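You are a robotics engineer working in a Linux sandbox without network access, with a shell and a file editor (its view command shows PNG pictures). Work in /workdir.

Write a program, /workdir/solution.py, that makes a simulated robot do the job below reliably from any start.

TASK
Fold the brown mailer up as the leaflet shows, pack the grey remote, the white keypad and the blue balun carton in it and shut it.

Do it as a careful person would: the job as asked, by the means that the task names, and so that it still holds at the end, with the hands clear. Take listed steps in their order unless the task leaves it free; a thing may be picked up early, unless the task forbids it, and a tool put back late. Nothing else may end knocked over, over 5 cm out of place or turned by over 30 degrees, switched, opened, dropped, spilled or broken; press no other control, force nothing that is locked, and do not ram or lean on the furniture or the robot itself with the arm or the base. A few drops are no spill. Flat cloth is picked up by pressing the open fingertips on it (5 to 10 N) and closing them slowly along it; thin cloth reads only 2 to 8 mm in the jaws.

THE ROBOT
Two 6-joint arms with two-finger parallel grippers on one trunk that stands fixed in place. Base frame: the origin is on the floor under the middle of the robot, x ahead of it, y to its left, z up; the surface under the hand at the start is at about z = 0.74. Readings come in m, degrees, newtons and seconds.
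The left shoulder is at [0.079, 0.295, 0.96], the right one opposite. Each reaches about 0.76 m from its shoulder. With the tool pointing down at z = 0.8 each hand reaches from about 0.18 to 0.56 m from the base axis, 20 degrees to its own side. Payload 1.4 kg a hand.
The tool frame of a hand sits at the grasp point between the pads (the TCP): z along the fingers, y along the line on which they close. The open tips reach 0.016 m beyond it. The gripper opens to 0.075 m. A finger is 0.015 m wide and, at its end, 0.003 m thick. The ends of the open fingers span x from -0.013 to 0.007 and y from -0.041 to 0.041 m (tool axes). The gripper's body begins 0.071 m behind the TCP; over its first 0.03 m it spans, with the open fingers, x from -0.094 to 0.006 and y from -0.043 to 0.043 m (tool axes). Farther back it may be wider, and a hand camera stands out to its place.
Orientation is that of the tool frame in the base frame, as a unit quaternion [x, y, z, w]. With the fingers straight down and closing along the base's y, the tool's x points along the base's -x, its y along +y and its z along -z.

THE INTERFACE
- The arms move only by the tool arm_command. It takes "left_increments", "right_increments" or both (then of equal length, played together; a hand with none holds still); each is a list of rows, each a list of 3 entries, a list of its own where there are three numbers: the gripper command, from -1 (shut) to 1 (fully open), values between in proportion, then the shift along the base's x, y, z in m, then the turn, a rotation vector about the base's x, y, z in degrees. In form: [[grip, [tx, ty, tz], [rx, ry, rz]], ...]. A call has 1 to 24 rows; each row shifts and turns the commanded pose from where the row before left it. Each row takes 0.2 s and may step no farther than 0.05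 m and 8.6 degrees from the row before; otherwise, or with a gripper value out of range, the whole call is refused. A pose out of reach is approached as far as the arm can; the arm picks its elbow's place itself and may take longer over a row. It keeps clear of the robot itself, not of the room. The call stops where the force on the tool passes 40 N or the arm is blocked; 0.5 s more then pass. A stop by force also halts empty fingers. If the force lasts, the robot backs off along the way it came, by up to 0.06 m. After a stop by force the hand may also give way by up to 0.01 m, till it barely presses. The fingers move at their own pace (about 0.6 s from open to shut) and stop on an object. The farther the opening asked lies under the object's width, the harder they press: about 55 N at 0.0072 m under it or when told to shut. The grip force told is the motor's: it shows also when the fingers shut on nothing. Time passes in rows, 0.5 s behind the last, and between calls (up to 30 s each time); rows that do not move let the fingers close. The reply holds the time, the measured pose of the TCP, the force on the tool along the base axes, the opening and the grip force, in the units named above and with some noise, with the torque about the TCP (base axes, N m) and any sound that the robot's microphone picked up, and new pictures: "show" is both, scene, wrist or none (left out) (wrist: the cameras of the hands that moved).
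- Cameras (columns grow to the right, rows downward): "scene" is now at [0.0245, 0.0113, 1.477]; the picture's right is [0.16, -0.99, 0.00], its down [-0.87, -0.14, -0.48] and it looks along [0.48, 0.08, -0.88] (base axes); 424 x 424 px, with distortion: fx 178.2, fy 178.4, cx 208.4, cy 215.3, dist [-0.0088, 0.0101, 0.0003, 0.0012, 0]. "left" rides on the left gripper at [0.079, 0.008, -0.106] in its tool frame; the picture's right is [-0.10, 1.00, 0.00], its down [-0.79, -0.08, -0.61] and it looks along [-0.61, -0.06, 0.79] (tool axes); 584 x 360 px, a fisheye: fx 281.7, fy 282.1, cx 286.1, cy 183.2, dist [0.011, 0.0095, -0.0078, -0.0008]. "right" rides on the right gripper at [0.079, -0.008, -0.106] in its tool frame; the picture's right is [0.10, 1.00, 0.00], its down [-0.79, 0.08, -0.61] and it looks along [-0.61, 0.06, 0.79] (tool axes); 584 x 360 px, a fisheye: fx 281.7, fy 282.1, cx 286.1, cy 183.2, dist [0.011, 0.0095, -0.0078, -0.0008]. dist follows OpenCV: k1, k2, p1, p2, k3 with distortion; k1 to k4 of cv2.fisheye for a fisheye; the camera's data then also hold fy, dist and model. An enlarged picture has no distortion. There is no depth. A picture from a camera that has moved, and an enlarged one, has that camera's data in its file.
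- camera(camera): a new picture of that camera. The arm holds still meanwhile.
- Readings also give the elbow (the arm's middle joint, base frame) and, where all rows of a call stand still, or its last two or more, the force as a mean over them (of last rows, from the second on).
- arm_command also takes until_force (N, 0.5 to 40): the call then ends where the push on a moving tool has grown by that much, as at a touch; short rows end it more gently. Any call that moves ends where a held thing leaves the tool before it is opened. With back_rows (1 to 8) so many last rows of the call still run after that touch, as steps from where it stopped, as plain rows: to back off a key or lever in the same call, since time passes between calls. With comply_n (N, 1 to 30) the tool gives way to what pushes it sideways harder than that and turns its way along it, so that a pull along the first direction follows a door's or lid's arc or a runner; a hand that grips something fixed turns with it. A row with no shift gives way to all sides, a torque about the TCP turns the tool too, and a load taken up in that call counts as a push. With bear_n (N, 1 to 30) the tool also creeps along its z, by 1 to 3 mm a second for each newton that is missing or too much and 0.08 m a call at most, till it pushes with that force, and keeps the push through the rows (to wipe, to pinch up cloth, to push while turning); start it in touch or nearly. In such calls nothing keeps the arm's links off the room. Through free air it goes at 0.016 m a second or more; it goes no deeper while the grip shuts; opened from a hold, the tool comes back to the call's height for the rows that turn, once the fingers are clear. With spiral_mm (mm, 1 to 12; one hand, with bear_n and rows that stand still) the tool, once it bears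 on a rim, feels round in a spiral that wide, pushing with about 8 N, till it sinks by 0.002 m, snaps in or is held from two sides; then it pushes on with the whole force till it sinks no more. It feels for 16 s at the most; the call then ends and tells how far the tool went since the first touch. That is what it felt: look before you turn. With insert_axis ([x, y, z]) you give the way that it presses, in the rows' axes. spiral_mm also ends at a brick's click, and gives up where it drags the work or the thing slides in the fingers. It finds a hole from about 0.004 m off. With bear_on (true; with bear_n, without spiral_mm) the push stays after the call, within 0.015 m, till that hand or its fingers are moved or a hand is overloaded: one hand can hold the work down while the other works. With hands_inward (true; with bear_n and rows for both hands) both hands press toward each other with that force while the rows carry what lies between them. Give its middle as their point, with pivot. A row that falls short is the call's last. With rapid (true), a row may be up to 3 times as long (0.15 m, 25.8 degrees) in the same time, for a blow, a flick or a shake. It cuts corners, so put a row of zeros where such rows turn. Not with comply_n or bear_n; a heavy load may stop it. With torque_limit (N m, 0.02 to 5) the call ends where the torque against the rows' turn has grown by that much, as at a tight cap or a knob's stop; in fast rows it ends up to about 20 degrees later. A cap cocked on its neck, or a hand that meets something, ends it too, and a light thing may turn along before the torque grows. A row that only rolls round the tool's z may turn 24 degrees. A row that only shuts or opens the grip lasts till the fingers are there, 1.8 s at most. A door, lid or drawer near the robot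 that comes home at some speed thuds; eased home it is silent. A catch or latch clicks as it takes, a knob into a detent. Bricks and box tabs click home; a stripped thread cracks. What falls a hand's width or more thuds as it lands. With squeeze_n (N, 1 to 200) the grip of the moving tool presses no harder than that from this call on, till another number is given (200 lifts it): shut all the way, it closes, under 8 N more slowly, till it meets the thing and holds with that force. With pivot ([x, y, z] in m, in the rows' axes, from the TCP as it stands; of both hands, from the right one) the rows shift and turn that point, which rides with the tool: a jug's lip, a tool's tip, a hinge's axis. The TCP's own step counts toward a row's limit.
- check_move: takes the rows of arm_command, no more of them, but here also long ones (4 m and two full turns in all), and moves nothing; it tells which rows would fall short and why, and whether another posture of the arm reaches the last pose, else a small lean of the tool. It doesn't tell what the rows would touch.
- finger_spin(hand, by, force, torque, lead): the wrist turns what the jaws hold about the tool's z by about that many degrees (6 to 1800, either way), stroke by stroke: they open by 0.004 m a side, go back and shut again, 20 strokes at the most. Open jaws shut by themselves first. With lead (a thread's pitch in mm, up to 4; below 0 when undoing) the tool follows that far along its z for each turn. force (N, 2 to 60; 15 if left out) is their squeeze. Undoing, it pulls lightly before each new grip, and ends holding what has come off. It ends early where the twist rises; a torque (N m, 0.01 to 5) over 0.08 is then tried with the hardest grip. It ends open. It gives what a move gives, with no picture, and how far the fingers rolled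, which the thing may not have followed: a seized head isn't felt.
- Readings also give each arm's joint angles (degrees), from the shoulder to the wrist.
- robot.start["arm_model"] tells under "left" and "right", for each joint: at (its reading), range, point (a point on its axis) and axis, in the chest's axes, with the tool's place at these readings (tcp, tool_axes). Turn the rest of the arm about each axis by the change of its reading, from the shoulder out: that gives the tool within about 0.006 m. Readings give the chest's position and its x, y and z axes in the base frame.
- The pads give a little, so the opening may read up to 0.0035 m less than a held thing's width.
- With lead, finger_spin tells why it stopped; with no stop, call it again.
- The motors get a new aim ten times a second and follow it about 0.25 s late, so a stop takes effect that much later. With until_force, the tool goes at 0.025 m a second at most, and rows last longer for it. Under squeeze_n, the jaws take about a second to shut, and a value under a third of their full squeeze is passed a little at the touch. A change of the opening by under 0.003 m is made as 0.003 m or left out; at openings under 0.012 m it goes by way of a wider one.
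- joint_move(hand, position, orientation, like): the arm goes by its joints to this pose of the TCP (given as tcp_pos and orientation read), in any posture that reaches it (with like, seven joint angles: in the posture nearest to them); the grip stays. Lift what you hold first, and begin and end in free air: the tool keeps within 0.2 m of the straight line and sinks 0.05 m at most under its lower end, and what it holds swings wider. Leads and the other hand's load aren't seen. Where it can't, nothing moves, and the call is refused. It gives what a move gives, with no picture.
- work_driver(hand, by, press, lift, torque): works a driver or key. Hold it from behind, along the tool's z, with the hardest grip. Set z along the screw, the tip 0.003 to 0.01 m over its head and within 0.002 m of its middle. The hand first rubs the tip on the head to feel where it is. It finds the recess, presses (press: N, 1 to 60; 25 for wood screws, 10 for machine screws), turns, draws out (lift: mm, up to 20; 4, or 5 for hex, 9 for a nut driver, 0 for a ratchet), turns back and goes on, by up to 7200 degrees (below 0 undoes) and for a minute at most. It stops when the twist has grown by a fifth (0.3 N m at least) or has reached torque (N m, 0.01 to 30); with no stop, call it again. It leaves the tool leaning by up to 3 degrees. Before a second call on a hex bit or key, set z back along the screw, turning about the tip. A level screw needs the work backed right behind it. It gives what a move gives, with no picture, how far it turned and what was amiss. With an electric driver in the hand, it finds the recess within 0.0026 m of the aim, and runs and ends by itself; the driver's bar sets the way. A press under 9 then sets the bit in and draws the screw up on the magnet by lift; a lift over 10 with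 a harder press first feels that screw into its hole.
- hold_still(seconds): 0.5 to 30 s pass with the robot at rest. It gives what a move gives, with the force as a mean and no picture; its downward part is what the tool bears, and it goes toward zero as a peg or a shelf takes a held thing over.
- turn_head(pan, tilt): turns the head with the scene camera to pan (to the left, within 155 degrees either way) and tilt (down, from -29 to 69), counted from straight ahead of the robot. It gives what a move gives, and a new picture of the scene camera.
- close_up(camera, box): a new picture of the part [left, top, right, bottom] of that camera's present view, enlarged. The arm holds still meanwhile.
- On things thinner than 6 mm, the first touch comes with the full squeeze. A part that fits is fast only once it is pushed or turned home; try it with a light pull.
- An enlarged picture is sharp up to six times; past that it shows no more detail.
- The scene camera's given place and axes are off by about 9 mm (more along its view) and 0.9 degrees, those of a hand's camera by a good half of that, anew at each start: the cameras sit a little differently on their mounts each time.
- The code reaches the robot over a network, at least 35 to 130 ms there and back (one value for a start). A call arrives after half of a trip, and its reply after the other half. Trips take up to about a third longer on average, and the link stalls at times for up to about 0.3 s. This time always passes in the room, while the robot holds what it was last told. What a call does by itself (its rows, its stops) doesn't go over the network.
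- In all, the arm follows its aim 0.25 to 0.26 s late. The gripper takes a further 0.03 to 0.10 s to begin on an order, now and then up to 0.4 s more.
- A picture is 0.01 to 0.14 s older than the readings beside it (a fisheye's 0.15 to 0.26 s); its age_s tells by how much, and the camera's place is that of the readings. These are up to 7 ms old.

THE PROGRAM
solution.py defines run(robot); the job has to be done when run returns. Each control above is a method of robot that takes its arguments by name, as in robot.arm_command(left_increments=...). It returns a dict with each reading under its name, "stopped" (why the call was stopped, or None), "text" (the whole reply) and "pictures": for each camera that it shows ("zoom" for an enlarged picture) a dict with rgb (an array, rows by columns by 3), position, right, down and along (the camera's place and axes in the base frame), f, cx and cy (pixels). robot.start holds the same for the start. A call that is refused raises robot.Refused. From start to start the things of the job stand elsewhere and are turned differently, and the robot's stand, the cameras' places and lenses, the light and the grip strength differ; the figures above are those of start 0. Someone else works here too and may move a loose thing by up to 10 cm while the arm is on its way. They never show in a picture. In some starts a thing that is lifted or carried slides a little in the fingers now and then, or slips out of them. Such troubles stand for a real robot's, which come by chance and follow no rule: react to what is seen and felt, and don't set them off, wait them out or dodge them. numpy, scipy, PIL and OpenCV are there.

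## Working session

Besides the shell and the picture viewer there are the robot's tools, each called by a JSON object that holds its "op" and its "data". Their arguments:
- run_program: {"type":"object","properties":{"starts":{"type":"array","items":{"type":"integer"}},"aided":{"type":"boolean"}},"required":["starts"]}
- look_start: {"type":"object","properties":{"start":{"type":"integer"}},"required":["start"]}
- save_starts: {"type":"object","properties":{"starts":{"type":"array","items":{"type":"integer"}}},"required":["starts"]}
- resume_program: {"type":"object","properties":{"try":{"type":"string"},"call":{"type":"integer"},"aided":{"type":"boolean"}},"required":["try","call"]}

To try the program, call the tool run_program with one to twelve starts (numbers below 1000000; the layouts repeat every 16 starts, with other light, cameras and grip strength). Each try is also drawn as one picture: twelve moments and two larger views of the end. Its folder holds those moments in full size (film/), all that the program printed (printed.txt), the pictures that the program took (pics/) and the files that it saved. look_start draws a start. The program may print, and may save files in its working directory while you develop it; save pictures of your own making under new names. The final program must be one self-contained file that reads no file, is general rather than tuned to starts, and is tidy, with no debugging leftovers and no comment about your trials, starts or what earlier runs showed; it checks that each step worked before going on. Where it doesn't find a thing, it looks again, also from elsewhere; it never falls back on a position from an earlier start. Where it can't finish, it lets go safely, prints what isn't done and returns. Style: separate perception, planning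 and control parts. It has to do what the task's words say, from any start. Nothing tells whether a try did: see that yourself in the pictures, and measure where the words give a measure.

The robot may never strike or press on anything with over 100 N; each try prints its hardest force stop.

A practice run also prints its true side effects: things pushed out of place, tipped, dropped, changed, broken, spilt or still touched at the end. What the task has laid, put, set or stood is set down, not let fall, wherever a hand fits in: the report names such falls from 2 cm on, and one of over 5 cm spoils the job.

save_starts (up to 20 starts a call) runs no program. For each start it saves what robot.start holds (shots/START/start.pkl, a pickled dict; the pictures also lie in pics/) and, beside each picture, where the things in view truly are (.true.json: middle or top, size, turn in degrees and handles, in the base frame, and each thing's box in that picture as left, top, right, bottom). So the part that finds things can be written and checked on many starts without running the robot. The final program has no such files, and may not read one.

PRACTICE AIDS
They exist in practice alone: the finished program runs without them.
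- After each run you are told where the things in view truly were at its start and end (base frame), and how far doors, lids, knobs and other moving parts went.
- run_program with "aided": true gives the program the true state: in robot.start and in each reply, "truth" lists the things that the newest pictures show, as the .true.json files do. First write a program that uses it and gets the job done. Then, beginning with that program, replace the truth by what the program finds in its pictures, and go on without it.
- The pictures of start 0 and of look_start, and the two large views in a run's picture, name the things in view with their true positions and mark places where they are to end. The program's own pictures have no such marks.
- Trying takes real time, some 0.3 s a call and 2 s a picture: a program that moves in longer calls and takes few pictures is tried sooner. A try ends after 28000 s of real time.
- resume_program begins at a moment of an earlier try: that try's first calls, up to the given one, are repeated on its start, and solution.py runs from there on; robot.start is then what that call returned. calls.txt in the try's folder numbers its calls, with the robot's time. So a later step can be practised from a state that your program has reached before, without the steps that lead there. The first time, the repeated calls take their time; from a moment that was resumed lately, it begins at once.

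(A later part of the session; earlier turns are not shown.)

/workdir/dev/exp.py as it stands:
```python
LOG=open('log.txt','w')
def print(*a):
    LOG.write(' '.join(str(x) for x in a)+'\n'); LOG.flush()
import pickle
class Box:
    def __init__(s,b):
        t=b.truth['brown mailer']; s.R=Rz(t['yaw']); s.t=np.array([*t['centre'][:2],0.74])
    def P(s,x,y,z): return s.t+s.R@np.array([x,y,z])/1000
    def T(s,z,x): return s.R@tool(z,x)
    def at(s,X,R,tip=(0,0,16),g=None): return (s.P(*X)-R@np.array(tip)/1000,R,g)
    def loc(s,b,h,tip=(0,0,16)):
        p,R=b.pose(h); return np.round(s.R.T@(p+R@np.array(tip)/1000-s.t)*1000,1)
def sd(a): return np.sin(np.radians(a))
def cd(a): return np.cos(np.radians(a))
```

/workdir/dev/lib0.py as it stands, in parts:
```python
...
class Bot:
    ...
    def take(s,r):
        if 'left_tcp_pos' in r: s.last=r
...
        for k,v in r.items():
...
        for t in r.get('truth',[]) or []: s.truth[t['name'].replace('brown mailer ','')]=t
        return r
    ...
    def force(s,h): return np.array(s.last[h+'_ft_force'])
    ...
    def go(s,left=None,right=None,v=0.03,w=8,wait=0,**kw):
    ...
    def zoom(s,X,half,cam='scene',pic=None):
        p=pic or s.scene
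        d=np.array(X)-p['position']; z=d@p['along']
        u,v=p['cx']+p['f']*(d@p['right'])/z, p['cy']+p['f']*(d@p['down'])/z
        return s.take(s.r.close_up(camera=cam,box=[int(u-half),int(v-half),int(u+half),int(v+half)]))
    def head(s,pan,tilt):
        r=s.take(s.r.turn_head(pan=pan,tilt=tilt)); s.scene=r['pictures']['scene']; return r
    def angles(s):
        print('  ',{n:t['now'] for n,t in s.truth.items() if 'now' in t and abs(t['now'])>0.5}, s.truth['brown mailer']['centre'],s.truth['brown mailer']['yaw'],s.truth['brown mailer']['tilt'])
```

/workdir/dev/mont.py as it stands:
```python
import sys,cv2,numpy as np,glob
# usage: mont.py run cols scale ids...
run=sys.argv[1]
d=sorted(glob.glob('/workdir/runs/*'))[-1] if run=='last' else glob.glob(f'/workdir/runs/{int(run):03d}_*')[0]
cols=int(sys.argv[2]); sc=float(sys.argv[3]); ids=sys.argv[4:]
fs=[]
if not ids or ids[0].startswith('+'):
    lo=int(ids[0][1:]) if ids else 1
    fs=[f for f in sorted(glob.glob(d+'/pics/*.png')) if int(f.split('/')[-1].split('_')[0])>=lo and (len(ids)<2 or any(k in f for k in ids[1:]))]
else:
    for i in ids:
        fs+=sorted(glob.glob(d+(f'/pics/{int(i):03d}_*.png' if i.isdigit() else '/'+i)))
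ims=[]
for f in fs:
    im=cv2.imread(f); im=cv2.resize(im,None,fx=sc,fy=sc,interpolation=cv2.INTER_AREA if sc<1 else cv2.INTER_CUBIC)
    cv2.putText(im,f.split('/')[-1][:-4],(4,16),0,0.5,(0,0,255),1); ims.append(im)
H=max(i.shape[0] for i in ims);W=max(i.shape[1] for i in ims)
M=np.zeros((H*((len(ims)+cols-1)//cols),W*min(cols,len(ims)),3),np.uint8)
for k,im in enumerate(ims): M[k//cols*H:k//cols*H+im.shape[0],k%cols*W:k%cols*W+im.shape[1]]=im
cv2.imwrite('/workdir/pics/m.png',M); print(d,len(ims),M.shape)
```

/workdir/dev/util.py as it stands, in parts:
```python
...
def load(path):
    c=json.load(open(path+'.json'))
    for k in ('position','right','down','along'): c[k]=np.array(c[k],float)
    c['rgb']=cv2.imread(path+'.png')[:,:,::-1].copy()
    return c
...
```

View /workdir/pics/m.png

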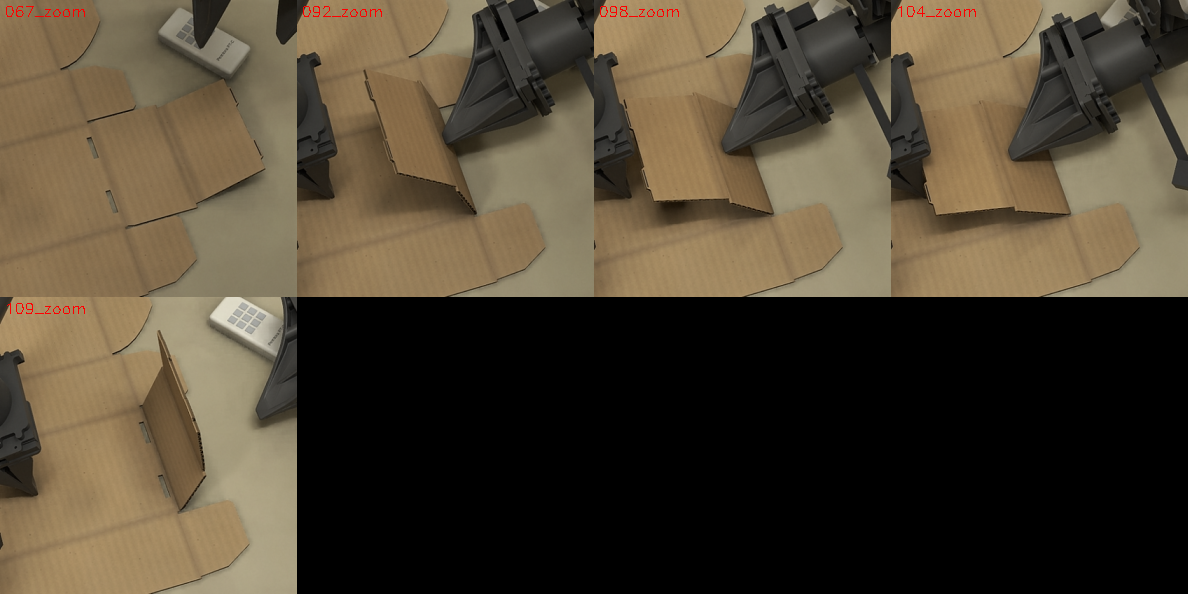

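```bash
cd /workdir; cat > dev/e7.py <<'EOF'
def run(robot):
    r=robot.hold_still(seconds=0.5); robot.start.update(r)
    b=Bot(robot); B=Box(b); b.head(-10,60)
    tip=(0,0,16); h='right'
    def Rt(a): return B.T([-sd(a),0,-cd(a)],[0,-1,0])
    def arc(a,r,off=3): return (98.3+r*cd(a)+off*sd(a),0,1.5+r*sd(a)-off*cd(a))
    def ang(): return b.truth['right outer wall']['now']
    b.go(right=[B.at((255,0,80),Rt(55),tip,-1),B.at((255,0,12),Rt(55),tip),B.at((218,0,10),Rt(55),tip)],v=0.015)
    b.go(right=[B.at(arc(20,110),Rt(60),tip),B.at(arc(35,90),Rt(65),tip),B.at(arc(40,55),Rt(70),tip)],v=0.01)
    for a,t in [(90,0),(90,0),(90,0),(90,0),(90,10),(90,30),(90,0),(120,0),(120,30),(120,0),(120,0),(120,0),(120,0),(120,0),(120,0)]:
        b.go(right=[B.at(arc(x,55),Rt(70),tip) for x in np.arange(40,a+1,10)],v=0.012); a0=ang()
        if t: b.take(robot.hold_still(seconds=t))
        a1=ang()
        b.go(right=[B.at(arc(x,55),Rt(70),tip) for x in np.arange(a,39,-20)]+[B.at((170,0,25),Rt(70),tip)],v=0.03); print(a,t,a0,a1,'->',ang())
EOF
cat dev/lib0.py dev/exp.py dev/e7.py > solution.py
```

```text
(no output)
```

{"op": "resume_program", "data": {"try": "014_start5", "call": 55, "aided": true}}

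```text
start 5: the program ran to its end; ended at 198 s after 69 calls; force stops 0; side effects: spares box is still touched; picture: runs/016_start5/film.png
truly, at the start (base frame, m): brown mailer middle [0.373, -0.006, 0.741], turned -83.0 degrees; grey remote middle [0.339, 0.347, 0.748], turned -123.0 degrees; brown mailer inside top [0.377, -0.005, 0.743], turned -83.0 degrees; white keypad middle [0.512, -0.228, 0.748], turned -46.0 degrees; blue balun carton middle [0.475, -0.409, 0.748], turned -29.0 degrees; brown mailer left front ear middle [0.27, 0.103, 0.741], turned to -0.0 degrees (shut 90.0, open 0.0); brown mailer left outer wall middle [0.357, 0.125, 0.741], turned to -0.0 degrees (shut 90.0, open 0.0); brown mailer left wall top middle [0.352, 0.162, 0.741], turned to 0.0 degrees (shut 90.0, open 0.0); brown mailer left inner wall middle [0.348, 0.198, 0.741], turned to 0.0 degrees (shut 90.0, open 0.0); brown mailer right front ear middle [0.3, -0.136, 0.741], turned to -0.0 degrees (shut 90.0, open 0.0); brown mailer right outer wall middle [0.389, -0.137, 0.741], turned to -0.0 degrees (shut 90.0, open 0.0); brown mailer front wall middle [0.284, -0.017, 0.741], turned to 0.0 degrees (shut 90.0, open 0.0); brown mailer right wall top middle [0.393, -0.173, 0.741], turned to 0.0 degrees (shut 90.0, open 0.0); brown mailer left back ear middle [0.446, 0.124, 0.741], turned to 0.0 degrees (shut 90.0, open 0.0); brown mailer right inner wall middle [0.398, -0.209, 0.741], turned to 0.0 degrees (shut 90.0, open 0.0); brown mailer back wall middle [0.462, 0.005, 0.741], turned to -0.0 degrees (shut 90.0, open 0.0)
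truly, at the end (base frame, m): brown mailer middle [0.372, -0.009, 0.741], turned -83.0 degrees; grey remote middle [0.339, 0.347, 0.748], turned -123.0 degrees; brown mailer inside top [0.376, -0.008, 0.743], turned -83.0 degrees; white keypad middle [0.512, -0.228, 0.748], turned -46.0 degrees; blue balun carton middle [0.475, -0.409, 0.748], turned -29.0 degrees; brown mailer right wall top middle [0.388, -0.13, 0.808], turned to 19.3 degrees (shut 90.0, open 0.0); brown mailer right outer wall middle [0.386, -0.118, 0.773], turned to 69.2 degrees (shut 90.0, open 0.0); brown mailer back wall middle [0.462, 0.002, 0.741], turned to 0.0 degrees (shut 90.0, open 0.0); brown mailer right inner wall middle [0.387, -0.127, 0.844], turned to 7.4 degrees (shut 90.0, open 0.0); brown mailer front wall middle [0.283, -0.02, 0.742], turned to 0.0 degrees (shut 90.0, open 0.0); brown mailer left outer wall middle [0.356, 0.122, 0.742], turned to 0.0 degrees (shut 90.0, open 0.0); brown mailer right back ear middle [0.475, -0.117, 0.742], turned to 0.0 degrees (shut 90.0, open 0.0); brown mailer right front ear middle [0.3, -0.139, 0.742], turned to 0.0 degrees (shut 90.0, open 0.0); brown mailer left back ear middle [0.445, 0.121, 0.742], turned to 0.0 degrees (shut 90.0, open 0.0); brown mailer left front ear middle [0.269, 0.099, 0.742], turned to 0.0 degrees (shut 90.0, open 0.0); brown mailer left wall top middle [0.351, 0.159, 0.742], turned to -0.0 degrees (shut 90.0, open 0.0)
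truly, parts that move: brown mailer left front ear turns from 90 (shut) to 0 (open) degrees: -0 at the start, -0 to -0 on the way, 0 at the end; brown mailer left outer wall turns from 90 (shut) to 0 (open) degrees: -0 at the start, -0 to 0.1 on the way, 0 at the end; brown mailer left wall top turns from 90 (shut) to 0 (open) degrees: 0 at the start, 0 to 0 on the way, -0 at the end; brown mailer left inner wall turns from 90 (shut) to 0 (open) degrees: 0 at the start, 0 to 0 on the way, -0 at the end; brown mailer right front ear turns from 90 (shut) to 0 (open) degrees: -0 at the start, -0 to -0 on the way, 0 at the end; brown mailer right outer wall turns from 90 (shut) to 0 (open) degrees: -0 at the start, -0 to 119.5 on the way, 69.2 at the end; brown mailer front wall turns from 90 (shut) to 0 (open) degrees: 0 at the start, 0 to 0.1 on the way, 0 at the end; brown mailer right wall top turns from 90 (shut) to 0 (open) degrees: 0 at the start, 0 to 20.2 on the way, 19.3 at the end
```

```bash
cd /workdir; d=$(ls -d runs/* | tail -1); cat $d/log.txt | cut -c1-420
```

```text
90 0 86.4 86.4 -> 39.8
90 0 86.7 86.7 -> 42.0
90 0 86.4 86.4 -> 43.5
90 0 87.3 87.3 -> 44.9
90 10 87.0 88.0 -> 49.0
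90 30 87.2 88.3 -> 49.3
90 0 87.7 87.7 -> 49.3
120 0 119.0 119.0 -> 57.6
120 30 118.6 118.8 -> 69.0
120 0 119.1 119.1 -> 69.1
120 0 119.4 119.4 -> 69.2
120 0 117.6 117.6 -> 69.2
120 0 117.2 117.2 -> 69.2
120 0 117.8 117.8 -> 69.2
120 0 117.5 117.5 -> 69.2
```

```bash
cd /workdir; tail -1 runs/016_start5/calls.txt; cat > dev/e7.py <<'EOF'
def G(gap): return gap/37.5-1
def run(robot):
    r=robot.hold_still(seconds=0.5); robot.start.update(r)
    b=Bot(robot); B=Box(b); b.head(-10,60)
    tip=(0,0,16); h='right'
    def Rt(a): return B.T([-sd(a),0,-cd(a)],[0,-1,0])
    RL=B.T([0.6,0,-1],[0,-1,0])
    b.go(left=[B.at((-20,0,30),RL),B.at((-60,0,30),RL),B.at((-60,0,10),RL)])
    b.go(left=[B.at((-60,0,-10),RL)],v=0.005,until_force=3)
    b.go(left=[(b.cmd['left'][0]-[0,0,0.008],None)],wait=1)
    b.go(right=[B.at((200,0,160),Rt(5),tip),B.at((100,0,160),Rt(5),tip),B.at((100,0,115),Rt(5),tip)]); b.angles()
    for x,z in [(145,110),(170,95),(195,70),(210,40)]:
        b.go(right=[B.at((x,0,z),Rt(5),tip)],v=0.01); b.take(robot.hold_still(seconds=5)); b.angles()
        b.go(right=[B.at((x-20,0,z+20),Rt(5),tip),B.at((100,0,115),Rt(5),tip)],v=0.02); print('->'); b.angles()
    b.go(right=[B.at((100,0,170),Rt(5),tip),B.at((270,0,150),Rt(30),tip),B.at((260,0,30),Rt(50),tip),B.at((190,0,30),Rt(50),tip)]); b.angles()
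    for x,z in [(160,70),(120,100),(85,100),(60,90),(55,70),(58,55),(65,42),(75,35),(85,30)]:
        b.go(right=[B.at((x,0,z),Rt(max(0,min(50,(x-60)*0.6)) if z>60 else 0),tip)],v=0.01); print(x,z,B.loc(b,h),b.force(h)); b.angles()
        if x in (85,55,65): b.zoom(B.P(90,0,40),25)
EOF
cat dev/lib0.py dev/exp.py dev/e7.py > solution.py
```

```text
124 198.0 s arm_command
```

{"op": "resume_program", "data": {"try": "016_start5", "call": 124, "aided": true}}

```text
start 5: the program ran to its end; ended at 262 s after 54 calls; force stops 0; side effects: spares box is still touched; spares box right side is still touched; picture: runs/017_start5/film.png
truly, at the start (base frame, m): brown mailer middle [0.373, -0.006, 0.741], turned -83.0 degrees; grey remote middle [0.339, 0.347, 0.748], turned -123.0 degrees; brown mailer inside top [0.377, -0.005, 0.743], turned -83.0 degrees; white keypad middle [0.512, -0.228, 0.748], turned -46.0 degrees; blue balun carton middle [0.475, -0.409, 0.748], turned -29.0 degrees; brown mailer left front ear middle [0.27, 0.103, 0.741], turned to -0.0 degrees (shut 90.0, open 0.0); brown mailer left outer wall middle [0.357, 0.125, 0.741], turned to -0.0 degrees (shut 90.0, open 0.0); brown mailer left wall top middle [0.352, 0.162, 0.741], turned to 0.0 degrees (shut 90.0, open 0.0); brown mailer left inner wall middle [0.348, 0.198, 0.741], turned to 0.0 degrees (shut 90.0, open 0.0); brown mailer right front ear middle [0.3, -0.136, 0.741], turned to -0.0 degrees (shut 90.0, open 0.0); brown mailer right outer wall middle [0.389, -0.137, 0.741], turned to -0.0 degrees (shut 90.0, open 0.0); brown mailer front wall middle [0.284, -0.017, 0.741], turned to 0.0 degrees (shut 90.0, open 0.0); brown mailer right wall top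 middle [0.393, -0.173, 0.741], turned to 0.0 degrees (shut 90.0, open 0.0); brown mailer left back ear middle [0.446, 0.124, 0.741], turned to 0.0 degrees (shut 90.0, open 0.0); brown mailer right inner wall middle [0.398, -0.209, 0.741], turned to 0.0 degrees (shut 90.0, open 0.0); brown mailer back wall middle [0.462, 0.005, 0.741], turned to -0.0 degrees (shut 90.0, open 0.0)
truly, at the end (base frame, m): brown mailer middle [0.372, -0.016, 0.741], turned -83.0 degrees; grey remote middle [0.339, 0.347, 0.748], turned -123.0 degrees; brown mailer inside top [0.376, -0.015, 0.743], turned -83.0 degrees; white keypad middle [0.512, -0.228, 0.748], turned -46.0 degrees; blue balun carton middle [0.475, -0.409, 0.748], turned -29.0 degrees; brown mailer right outer wall middle [0.383, -0.098, 0.772], turned to 116.4 degrees (shut 90.0, open 0.0); brown mailer right wall top middle [0.381, -0.081, 0.804], turned to 20.0 degrees (shut 90.0, open 0.0); brown mailer left outer wall middle [0.355, 0.115, 0.742], turned to 0.1 degrees (shut 90.0, open 0.0); brown mailer right inner wall middle [0.377, -0.052, 0.826], turned to 7.6 degrees (shut 90.0, open 0.0); brown mailer left wall top middle [0.351, 0.152, 0.742], turned to -0.0 degrees (shut 90.0, open 0.0); brown mailer left back ear middle [0.445, 0.115, 0.742], turned to 0.0 degrees (shut 90.0, open 0.0); brown mailer right front ear middle [0.3, -0.146, 0.742], turned to 0.0 degrees (shut 90.0, open 0.0); brown mailer left front ear middle [0.269, 0.092, 0.742], turned to 0.0 degrees (shut 90.0, open 0.0); brown mailer right back ear middle [0.475, -0.123, 0.742], turned to 0.0 degrees (shut 90.0, open 0.0); brown mailer back wall middle [0.462, -0.004, 0.741], turned to 0.0 degrees (shut 90.0, open 0.0); brown mailer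 front wall middle [0.283, -0.027, 0.742], turned to 0.1 degrees (shut 90.0, open 0.0)
truly, parts that move: brown mailer left front ear turns from 90 (shut) to 0 (open) degrees: -0 at the start, -0 to -0 on the way, 0 at the end; brown mailer left outer wall turns from 90 (shut) to 0 (open) degrees: -0 at the start, -0 to 0.1 on the way, 0.1 at the end; brown mailer left wall top turns from 90 (shut) to 0 (open) degrees: 0 at the start, 0 to 0 on the way, -0 at the end; brown mailer left inner wall turns from 90 (shut) to 0 (open) degrees: 0 at the start, 0 to 0 on the way, -0 at the end; brown mailer right front ear turns from 90 (shut) to 0 (open) degrees: -0 at the start, -0 to -0 on the way, 0 at the end; brown mailer right outer wall turns from 90 (shut) to 0 (open) degrees: -0 at the start, -0 to 131.9 on the way, 116.4 at the end; brown mailer front wall turns from 90 (shut) to 0 (open) degrees: 0 at the start, 0 to 0.1 on the way, 0.1 at the end; brown mailer right wall top turns from 90 (shut) to 0 (open) degrees: 0 at the start, 0 to 33 on the way, 20 at the end
```

```bash
cd /workdir; d=$(ls -d runs/* | tail -1); cat $d/log.txt | cut -c1-220 | sed 's/right //g'; python3 dev/mont.py last 4 0.7 +120 zoom
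```

```text
STOP stopped in row 2 (left hand): the force on the tool changed by as much
   {'wall top': 19.3, 'outer wall': 67.3, 'inner wall': 7.4} [0.372, -0.014, 0.741] -83.0 0
   {'wall top': 17.5, 'outer wall': 54.9, 'inner wall': 6.7} [0.372, -0.014, 0.741] -83.0 0
->
   {'wall top': 17.5, 'outer wall': 54.9, 'inner wall': 6.7} [0.372, -0.014, 0.741] -83.0 0
   {'wall top': 16.0, 'outer wall': 42.6, 'inner wall': 6.1} [0.372, -0.014, 0.741] -83.0 0
->
   {'wall top': 15.9, 'outer wall': 53.9, 'inner wall': 6.0} [0.372, -0.014, 0.741] -83.0 0
   {'wall top': 13.2, 'outer wall': 28.5, 'inner wall': 4.8} [0.372, -0.014, 0.741] -83.0 0
->
   {'wall top': 14.6, 'outer wall': 44.1, 'inner wall': 4.9} [0.372, -0.014, 0.741] -83.0 0
   {'wall top': 13.0, 'outer wall': 12.3, 'inner wall': 4.7} [0.372, -0.015, 0.741] -83.0 0
->
   {'wall top': 14.5, 'outer wall': 26.9, 'inner wall': 4.9} [0.372, -0.015, 0.741] -83.0 0
   {'wall top': 14.5, 'outer wall': 27.1, 'inner wall': 4.9} [0.372, -0.015, 0.741] -83.0 0
160 70 [163.4  -0.3  66.3] [ 4.5 -2.3 -2.6]
   {'wall top': 16.3, 'outer wall': 43.8, 'inner wall': 5.7} [0.372, -0.015, 0.741] -83.0 0
120 100 [120.6   1.7  97.9] [ 1.  -0.8 -2.4]
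   {'wall top': 20.1, 'outer wall': 71.9, 'inner wall': 7.0} [0.372, -0.015, 0.741] -83.0 0
85 100 [ 83.7   3.8 100.6] [-5.8 -2.7  0.4]
   {'wall top': 23.2, 'outer wall': 90.2, 'inner wall': 8.4} [0.372, -0.015, 0.741] -83.0 0
60 90 [58.5  2.8 90.1] [-4.8 -3.5  1.2]
   {'wall top': 28.8, 'outer wall': 103.7, 'inner wall': 10.4} [0.372, -0.015, 0.741] -83.0 0
55 70 [55.8 -0.  73. ] [-0.4 -0.7  4.4]
   {'wall top': 33.0, 'outer wall': 113.7, 'inner wall': 11.7} [0.372, -0.015, 0.741] -83.0 0
58 55 [54.   0.8 59.1] [-0.5  1.   5.4]
   {'wall top': 26.5, 'outer wall': 127.6, 'inner wall': 8.6} [0.372, -0.015, 0.741] -83.0 0
65 42 [65.1  0.  44. ] [-1.2 -1.2  3. ]
   {'wall top': 20.8, 'outer wall': 131.9, 'inner wall': 7.7} [0.372, -0.016, 0.741] -83.0 0
75 35 [77.  -0.3 36.5] [0.4 0.6 1.6]
   {'wall top': 20.4, 'outer wall': 126.4, 'inner wall': 7.7} [0.372, -0.016, 0.741] -83.0 0
85 30 [88.2 -2.1 29.7] [2.9 1.4 1.5]
   {'wall top': 20.0, 'outer wall': 116.6, 'inner wall': 7.6} [0.372, -0.016, 0.741] -83.0 0
/workdir/runs/017_start5 4 (297, 1188, 3)
```

View /workdir/pics/m.png

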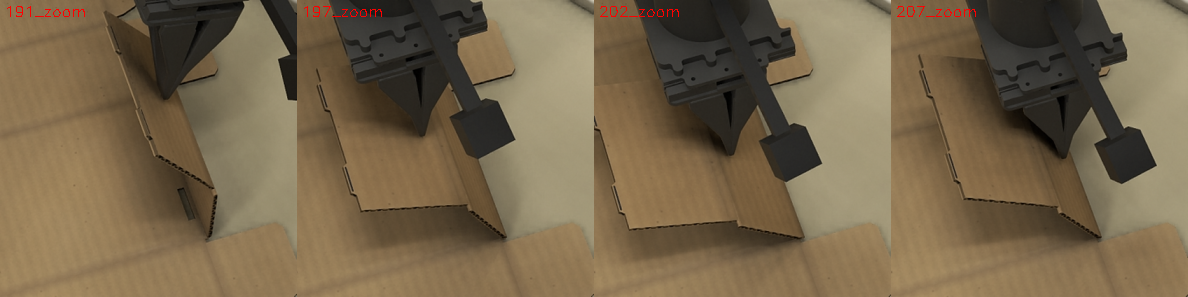

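```bash
cd /workdir; ls; ls dev runs; cat dev/lib0.py dev/exp.py dev/kin.py
```

```text
dev
pics
runs
shots
solution.py
start0
dev:
e1.py
e2.py
e3.py
e4.py
e5.py
e6.py
e7.py
exp.py
kin.py
lib0.py
model0.py
mont.py
t1.py
util.py

runs:
002_start1
003_start0
004_start0
005_start0
006_start0
007_start5
008_start5
009_start5
010_start9
011_start9
012_start5
013_start9
014_start5
015_start5
016_start5
017_start5
import numpy as np, json, time
from scipy.spatial.transform import Rotation as Rot
np.set_printoptions(precision=4,suppress=True,linewidth=200)
HANDS=('left','right')
def rv(v): return Rot.from_rotvec(np.radians(v)).as_matrix()
def Rx(a): return rv([a,0,0])
def Ry(a): return rv([0,a,0])
def Rz(a): return rv([0,0,a])
DOWN=np.diag([-1.,1,-1])
def unit(v):
    v=np.asarray(v,float); return v/np.linalg.norm(v)
def tool(z,x):
    z=unit(z); x=np.asarray(x,float); x=unit(x-z*(x@z)); return np.column_stack([x,np.cross(z,x),z])
class Bot:
    def __init__(s,robot):
        s.r=robot; s.last=robot.start; s.truth={}
        s.take(robot.start)
        s.cmd={h:s.pose(h) for h in HANDS}
        s.grip={h:s.last[h+'_finger_gap']/0.0375-1 for h in HANDS}
    def take(s,r):
        if 'left_tcp_pos' in r: s.last=r
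        if 'sound' in r.get('text',''): print('SOUND',[l for l in r['text'].split('\n') if 'sound' in l])
        for k,v in r.items():
            if isinstance(v,str) and k not in ('text','stopped') and 'times' not in k and 'stopped in' not in k: print('NOTE',k,':',v)
        for t in r.get('truth',[]) or []: s.truth[t['name'].replace('brown mailer ','')]=t
        return r
    def pose(s,h):
        return np.array(s.last[h+'_tcp_pos']),Rot.from_quat(s.last[h+'_orientation']).as_matrix()
    def force(s,h): return np.array(s.last[h+'_ft_force'])
    def rows(s,h,ways,v,w):
        p,R=s.cmd[h]; g=s.grip[h]; out=[]
        for wp in ways:
            p1=p if wp[0] is None else np.array(wp[0],float); R1=R if len(wp)<2 or wp[1] is None else wp[1]
            if len(wp)>2 and wp[2] is not None: g=wp[2]
            d=Rot.from_matrix(R1@R.T).as_rotvec(degrees=True)
            n=max(1,int(np.ceil(max(np.linalg.norm(p1-p)/v,np.linalg.norm(d)/w)-1e-6)))
            out+=[[float(g),((p1-p)/n).tolist(),(d/n).tolist()]]*n
            p,R=p1,R1
        return out
    def go(s,left=None,right=None,v=0.03,w=8,wait=0,**kw):
        rows={h:s.rows(h,ws,v,w) for h,ws in (('left',left),('right',right)) if ws}
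        n=max(len(x) for x in rows.values())+wait
        for h in rows: rows[h]+=[[rows[h][-1][0],[0,0,0],[0,0,0]]]*(n-len(rows[h]))
        show=kw.pop('show','none')
        for i in range(0,n,24):
            c=s.r.check_move(**{h+'_increments':x[i:i+24] for h,x in rows.items()})
            if 'short' in c['text'] and 'would' in c['text']: print('CHECK',c['text'][:400])
            r=s.take(s.r.arm_command(**{h+'_increments':x[i:i+24] for h,x in rows.items()},show=show if i+24>=n else 'none',**kw))
            for h,x in rows.items():
                p,R=s.cmd[h]
                for g,t,a in x[i:i+24]: p=p+t; R=rv(a)@R; s.grip[h]=g
                s.cmd[h]=(p,R)
            if r['stopped']:
                print('STOP',r['stopped'][:70])
                for h in rows: s.cmd[h]=s.pose(h)
                break
        return r
    def rep(s,h,tag=''):
        p,R=s.pose(h); c,C=s.cmd[h]
        print(tag,h[0],'t%.1f'%s.last['time_s'],'p',np.round(p*1000,1),'err',np.round((p-c)*1000,1),np.round(Rot.from_matrix(R@C.T).as_rotvec(degrees=True),1),'F',s.force(h),'gap',s.last[h+'_finger_gap'])
    def zoom(s,X,half,cam='scene',pic=None):
        p=pic or s.scene
        d=np.array(X)-p['position']; z=d@p['along']
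        u,v=p['cx']+p['f']*(d@p['right'])/z, p['cy']+p['f']*(d@p['down'])/z
        return s.take(s.r.close_up(camera=cam,box=[int(u-half),int(v-half),int(u+half),int(v+half)]))
    def head(s,pan,tilt):
        r=s.take(s.r.turn_head(pan=pan,tilt=tilt)); s.scene=r['pictures']['scene']; return r
    def angles(s):
        print('  ',{n:t['now'] for n,t in s.truth.items() if 'now' in t and abs(t['now'])>0.5}, s.truth['brown mailer']['centre'],s.truth['brown mailer']['yaw'],s.truth['brown mailer']['tilt'])
LOG=open('log.txt','w')
def print(*a):
    LOG.write(' '.join(str(x) for x in a)+'\n'); LOG.flush()
import pickle
class Box:
    def __init__(s,b):
        t=b.truth['brown mailer']; s.R=Rz(t['yaw']); s.t=np.array([*t['centre'][:2],0.74])
    def P(s,x,y,z): return s.t+s.R@np.array([x,y,z])/1000
    def T(s,z,x): return s.R@tool(z,x)
    def at(s,X,R,tip=(0,0,16),g=None): return (s.P(*X)-R@np.array(tip)/1000,R,g)
    def loc(s,b,h,tip=(0,0,16)):
        p,R=b.pose(h); return np.round(s.R.T@(p+R@np.array(tip)/1000-s.t)*1000,1)
def sd(a): return np.sin(np.radians(a))
def cd(a): return np.cos(np.radians(a))
class Kin:
    def __init__(s,start,h):
        m=start['arm_model'][h]; k=[0,1,3,4,5,6]
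        s.q0=np.radians(m['at'])[k]; s.lim=np.radians(m['range'])[k]
        C=np.array(start['chest axes']).T; o=np.array(start['chest position'])
        s.pt=np.array(m['point'])[k]@C.T+o; s.ax=np.array([unit(a) for a in np.array(m['axis'])[k]@C.T])
        s.p0=C@np.array(m['tcp'])+o
        s.R0=Rot.from_matrix(C@np.array(m['tool_axes']).T).as_matrix()
    def fk(s,q,jac=False):
        R=np.eye(3); t=np.zeros(3); A=[];P=[]
        Rs=Rot.from_rotvec(s.ax*(q-s.q0)[:,None]).as_matrix()
        for i in range(6):
            A.append(R@s.ax[i]); P.append(R@s.pt[i]+t)
            t=t+R@(s.pt[i]-Rs[i]@s.pt[i]); R=R@Rs[i]
        p=R@s.p0+t
        if not jac: return p,R@s.R0
        A=np.array(A);P=np.array(P)
        return p,R@s.R0,np.vstack([np.cross(A,p-P).T,A.T]),P
    def ik(s,p,R,q,n=30):
        q=np.array(q,float)
        for _ in range(n):
            p1,R1,J,_=s.fk(q,True)
            e=np.r_[p-p1,0.2*Rot.from_matrix(R@R1.T).as_rotvec()]
            if np.linalg.norm(e)<2e-5: break
            J=J.copy(); J[3:]*=0.2
            d=J.T@np.linalg.solve(J@J.T+1e-5*np.eye(6),e)
            q=q+d*min(1,0.5/np.abs(d).max())
        return q,np.linalg.norm(e)
    def margin(s,q): return np.degrees(np.minimum(q-s.lim[:,0],s.lim[:,1]-q))
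```

```bash
cd /workdir; cat dev/util.py dev/model0.py dev/mont.py dev/e7.py
```

```text
import numpy as np, cv2, json
def load(path):
    c=json.load(open(path+'.json'))
    for k in ('position','right','down','along'): c[k]=np.array(c[k],float)
    c['rgb']=cv2.imread(path+'.png')[:,:,::-1].copy()
    return c
def project(c,X):
    d=np.asarray(X,float)-c['position']
    x=d@c['right'];y=d@c['down'];z=d@c['along']
    fy=c.get('fy',c['f'])
    if c.get('model')=='fisheye':
        r=np.hypot(x,y)+1e-12; th=np.arctan2(r,z); k=c['dist']; t2=th*th
        td=th*(1+t2*(k[0]+t2*(k[1]+t2*(k[2]+t2*k[3]))))
        a=x/r*td;b=y/r*td
    else:
        a=x/z;b=y/z
        if c.get('model')=='radial':
            k1,k2,p1,p2,k3=c['dist'];r2=a*a+b*b;g=1+r2*(k1+r2*(k2+r2*k3))
            a,b=a*g+2*p1*a*b+p2*(r2+2*a*a),b*g+p1*(r2+2*b*b)+2*p2*a*b
    return np.stack([c['cx']+c['f']*a,c['cy']+fy*b],-1)
def ortho(c,centre,yaw,z,xr,yr,res):
    xs=np.arange(xr[0],xr[1],res);ys=np.arange(yr[1],yr[0],-res)
    U,V=np.meshgrid(xs,ys);a=np.radians(yaw)
    X=np.stack([centre[0]+U*np.cos(a)-V*np.sin(a),centre[1]+U*np.sin(a)+V*np.cos(a),np.full_like(U,z)],-1)
    p=project(c,X).astype(np.float32)
    return cv2.remap(c['rgb'],p[...,0],p[...,1],cv2.INTER_CUBIC)
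import cv2
def mirror(pts): return [(-x,y) for x,y in pts][::-1]
def sym(half): return half+mirror(half)
def make_panels():
    notch=[(11*np.cos(a),-123+11*np.sin(a)) for a in np.radians([90,60,30,0])]
    corner=[(62.3+20*np.cos(a),293.8-20+20*np.sin(a)) for a in np.radians([0,22,45,68,90])]
    P={'base':(None,None,None,sym([(98.3,-56.5),(98.3,56.5)])),
       'front':('base',(0,-56.5),(-1,0),sym(notch+[(94.8,-123),(94.8,-56.5)])[:-1]),
       'back':('base',(0,56.5),(1,0),sym([(94.8,56.5),(94.8,123.4)])),
       'lid':('back',(0,123.4),(1,0),sym([(87.1,123.4),(87.1,232.8)])),
       'tuck':('lid',(0,232.8),(1,0),sym([(82.3,232.8)]+corner))}
    right={'fear':('front',94.8,[(94.8,-121),(121,-120),(146.5,-107),(146.5,-63),(143,-59.5),(94.8,-59.5)]),
       'bear':('back',94.8,[(94.8,59.5),(143,59.5),(146.5,63),(146.5,107),(121,120),(94.8,121)]),
       'wing':('lid',87.1,[(87.1,126.5),(100,128.5),(113,135.5),(128,151),(144.5,174),(144.5,208),(87.1,227)]),
       'outer':('base',98.3,[(98.3,-57.5),(165.3,-57.5),(165.3,57.5),(98.3,57.5)]),
       'top':('outer',165.3,[(165.3,-53.6),(172.2,-53.6),(172.2,53.6),(165.3,53.6)]),
       'inner':('top',172.2,[(172.2,-53.6),(237,-50.7),(237,50.7),(172.2,53.6)])}
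    for n,(par,x,pts) in right.items():
        sided=par in right
        P[n+'R']=(par+'R'*sided,(x,0),(0,-1),pts)
        P[n+'L']=(par+'L'*sided,(-x,0),(0,1),mirror(pts))
    return {n:(par,None if h is None else np.array([*h,0])/1000,None if a is None else np.array([*a,0.]),np.array(pts)/1000) for n,(par,h,a,pts) in P.items()}
PANELS=make_panels()
def frames(ang,R=np.eye(3),t=np.zeros(3)):
    F={'base':(R,np.array(t,float))}
    for n,(par,h,a,_) in PANELS.items():
        if par:
            Q=rv(a*ang.get(n,0)); Rp,tp=F[par]
            F[n]=(Rp@Q,tp+Rp@(h-Q@h))
    return F
def draw(c,F,scale=2):
    im=cv2.resize(c['rgb'],None,fx=scale,fy=scale,interpolation=cv2.INTER_CUBIC)[:,:,::-1].copy()
    for n,(R,t) in F.items():
        pts=PANELS[n][3]; s=np.sign((c['position']-t)@R[:,2])*0.0015
        Q=np.vstack([np.linspace(a,b,8) for a,b in zip(pts,np.roll(pts,-1,0))])
        X=np.c_[Q,np.full(len(Q),s)]@R.T+t
        uv=(project(c,X)+0.5)*scale-0.5
        cv2.polylines(im,[np.round(uv*8).astype(np.int32)],True,(255,0,0),1,cv2.LINE_AA,3)
    return im
import sys,cv2,numpy as np,glob
# usage: mont.py run cols scale ids...
run=sys.argv[1]
d=sorted(glob.glob('/workdir/runs/*'))[-1] if run=='last' else glob.glob(f'/workdir/runs/{int(run):03d}_*')[0]
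cols=int(sys.argv[2]); sc=float(sys.argv[3]); ids=sys.argv[4:]
fs=[]
if not ids or ids[0].startswith('+'):
    lo=int(ids[0][1:]) if ids else 1
    fs=[f for f in sorted(glob.glob(d+'/pics/*.png')) if int(f.split('/')[-1].split('_')[0])>=lo and (len(ids)<2 or any(k in f for k in ids[1:]))]
else:
    for i in ids:
        fs+=sorted(glob.glob(d+(f'/pics/{int(i):03d}_*.png' if i.isdigit() else '/'+i)))
ims=[]
for f in fs:
    im=cv2.imread(f); im=cv2.resize(im,None,fx=sc,fy=sc,interpolation=cv2.INTER_AREA if sc<1 else cv2.INTER_CUBIC)
    cv2.putText(im,f.split('/')[-1][:-4],(4,16),0,0.5,(0,0,255),1); ims.append(im)
H=max(i.shape[0] for i in ims);W=max(i.shape[1] for i in ims)
M=np.zeros((H*((len(ims)+cols-1)//cols),W*min(cols,len(ims)),3),np.uint8)
for k,im in enumerate(ims): M[k//cols*H:k//cols*H+im.shape[0],k%cols*W:k%cols*W+im.shape[1]]=im
cv2.imwrite('/workdir/pics/m.png',M); print(d,len(ims),M.shape)
def G(gap): return gap/37.5-1
def run(robot):
    r=robot.hold_still(seconds=0.5); robot.start.update(r)
    b=Bot(robot); B=Box(b); b.head(-10,60)
    tip=(0,0,16); h='right'
    def Rt(a): return B.T([-sd(a),0,-cd(a)],[0,-1,0])
    RL=B.T([0.6,0,-1],[0,-1,0])
    b.go(left=[B.at((-20,0,30),RL),B.at((-60,0,30),RL),B.at((-60,0,10),RL)])
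    b.go(left=[B.at((-60,0,-10),RL)],v=0.005,until_force=3)
    b.go(left=[(b.cmd['left'][0]-[0,0,0.008],None)],wait=1)
    b.go(right=[B.at((200,0,160),Rt(5),tip),B.at((100,0,160),Rt(5),tip),B.at((100,0,115),Rt(5),tip)]); b.angles()
    for x,z in [(145,110),(170,95),(195,70),(210,40)]:
        b.go(right=[B.at((x,0,z),Rt(5),tip)],v=0.01); b.take(robot.hold_still(seconds=5)); b.angles()
        b.go(right=[B.at((x-20,0,z+20),Rt(5),tip),B.at((100,0,115),Rt(5),tip)],v=0.02); print('->'); b.angles()
    b.go(right=[B.at((100,0,170),Rt(5),tip),B.at((270,0,150),Rt(30),tip),B.at((260,0,30),Rt(50),tip),B.at((190,0,30),Rt(50),tip)]); b.angles()
    for x,z in [(160,70),(120,100),(85,100),(60,90),(55,70),(58,55),(65,42),(75,35),(85,30)]:
        b.go(right=[B.at((x,0,z),Rt(max(0,min(50,(x-60)*0.6)) if z>60 else 0),tip)],v=0.01); print(x,z,B.loc(b,h),b.force(h)); b.angles()
        if x in (85,55,65): b.zoom(B.P(90,0,40),25)
```

View /workdir/start0/pics/000_scene.png

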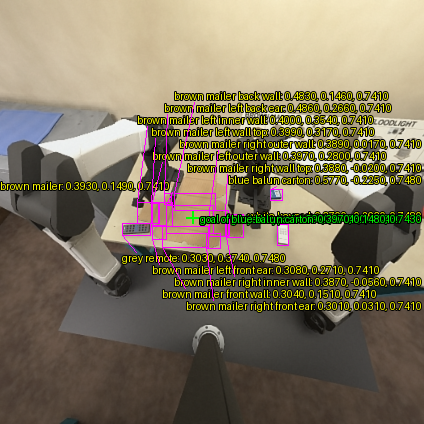

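```bash
cd /workdir; ls pics runs/017_start5 runs/017_start5/* | head -80; python3 - <<'E'
import json
d=json.load(open('shots/5/pics/000_scene.true.json'))
print(json.dumps(d)[:5000])
E
```

```text
runs/017_start5/calls.txt
runs/017_start5/film.png
runs/017_start5/log.txt
runs/017_start5/printed.txt
runs/017_start5/solution.py

pics:
m.png
m2.png
ortho.png

runs/017_start5:
calls.txt
film
film.png
log.txt
pics
printed.txt
solution.py

runs/017_start5/film:
00_54s.png
01_67s.png
02_73s.png
03_91s.png
04_125s.png
05_168s.png
06_178s.png
07_199s.png
08_200s.png
09_228s.png
10_244s.png
11_262s.png

runs/017_start5/pics:
151_scene.json
151_scene.png
191_zoom.json
191_zoom.png
197_zoom.json
197_zoom.png
202_zoom.json
202_zoom.png
207_zoom.json
207_zoom.png
{"time_s": 0.0, "things": [{"name": "brown mailer", "centre": [0.373, -0.006, 0.741], "size": [0.196, 0.113, 0.003], "yaw": -83.0, "tilt": 0, "foot_top_z": [0.74, 0.743], "box": [186, 207, 240, 238]}, {"name": "grey remote", "centre": [0.339, 0.347, 0.748], "size": [0.042, 0.118, 0.016], "yaw": -123.0, "tilt": 0, "foot_top_z": [0.74, 0.756], "box": [106, 215, 136, 244]}, {"name": "brown mailer inside", "top": [0.377, -0.005, 0.743], "size": [0.152, 0.086], "yaw": -83.0}, {"name": "white keypad", "centre": [0.512, -0.228, 0.748], "size": [0.042, 0.088, 0.016], "yaw": -46.0, "tilt": 0, "foot_top_z": [0.74, 0.756], "box": [254, 188, 272, 202]}, {"name": "blue balun carton", "centre": [0.475, -0.409, 0.748], "size": [0.05, 0.076, 0.016], "yaw": -29.0, "tilt": 0, "foot_top_z": [0.74, 0.756], "box": [298, 191, 321, 209]}, {"name": "brown mailer left front ear", "centre": [0.27, 0.103, 0.741], "handles": [[0.272, 0.122, 0.741]], "moves": "turns", "axis": [0.99, 0.12, 0.0], "pivot": [0.271, 0.077, 0.741], "now": -0.0, "shut_open":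 [90.0, 0.0], "box": [176, 239, 190, 256]}, {"name": "brown mailer left outer wall", "centre": [0.357, 0.125, 0.741], "moves": "turns", "axis": [0.99, 0.12, 0.0], "pivot": [0.361, 0.092, 0.741], "now": -0.0, "shut_open": [90.0, 0.0], "box": [170, 212, 188, 241]}, {"name": "brown mailer left wall top", "centre": [0.352, 0.162, 0.741], "moves": "turns", "axis": [0.99, 0.12, 0.0], "pivot": [0.353, 0.158, 0.741], "now": 0.0, "shut_open": [90.0, 0.0], "box": [168, 214, 171, 240]}, {"name": "brown mailer left inner wall", "centre": [0.348, 0.198, 0.741], "handles": [[0.345, 0.223, 0.741]], "moves": "turns", "axis": [0.99, 0.12, 0.0], "pivot": [0.352, 0.165, 0.741], "now": 0.0, "shut_open": [90.0, 0.0], "box": [151, 215, 169, 242]}, {"name": "brown mailer right front ear", "centre": [0.3, -0.136, 0.741], "handles": [[0.306, -0.154, 0.741]], "moves": "turns", "axis": [-0.99, -0.12, 0.0], "pivot": [0.294, -0.111, 0.741], "now": -0.0, "shut_open": [90.0, 0.0], "box": [239, 233, 254, 249]}, {"name": "brown mailer right outer wall", "centre": [0.389, -0.137, 0.741], "moves": "turns", "axis": [-0.99, -0.12, 0.0], "pivot": [0.385, -0.103, 0.741], "now": -0.0, "shut_open": [90.0, 0.0], "box": [234, 206, 257, 233]}, {"name": "brown mailer front wall", "centre": [0.284, -0.017, 0.741], "moves": "turns", "axis": [-0.12, 0.99, 0.0], "pivot": [0.317, -0.013, 0.741], "now": 0.0, "shut_open": [90.0, 0.0], "box": [189, 233, 242, 256]}, {"name": "brown mailer right wall top", "centre": [0.393, -0.173, 0.741], "moves": "turns", "axis": [-0.99, -0.12, 0.0], "pivot": [0.393, -0.17, 0.741], "now": 0.0, "shut_open": [90.0, 0.0], "box": [251, 206, 258, 230]}, {"name": "brown mailer left back ear", "centre": [0.446, 0.124, 0.741], "handles": [[0.44, 0.143, 0.741]], "moves": "turns", "axis": [0.99, 0.12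, 0.0], "pivot": [0.452, 0.099, 0.741], "now": 0.0, "shut_open": [90.0, 0.0], "box": [174, 200, 187, 213]}, {"name": "brown mailer right inner wall", "centre": [0.398, -0.209, 0.741], "handles": [[0.401, -0.234, 0.741]], "moves": "turns", "axis": [-0.99, -0.12, 0.0], "pivot": [0.394, -0.177, 0.741], "now": 0.0, "shut_open": [90.0, 0.0], "box": [252, 205, 274, 230]}, {"name": "brown mailer back wall", "centre": [0.462, 0.005, 0.741], "moves": "turns", "axis": [0.12, -0.99, 0.0], "pivot": [0.429, 0.001, 0.741], "now": -0.0, "shut_open": [90.0, 0.0], "box": [187, 194, 233, 212]}]}
```

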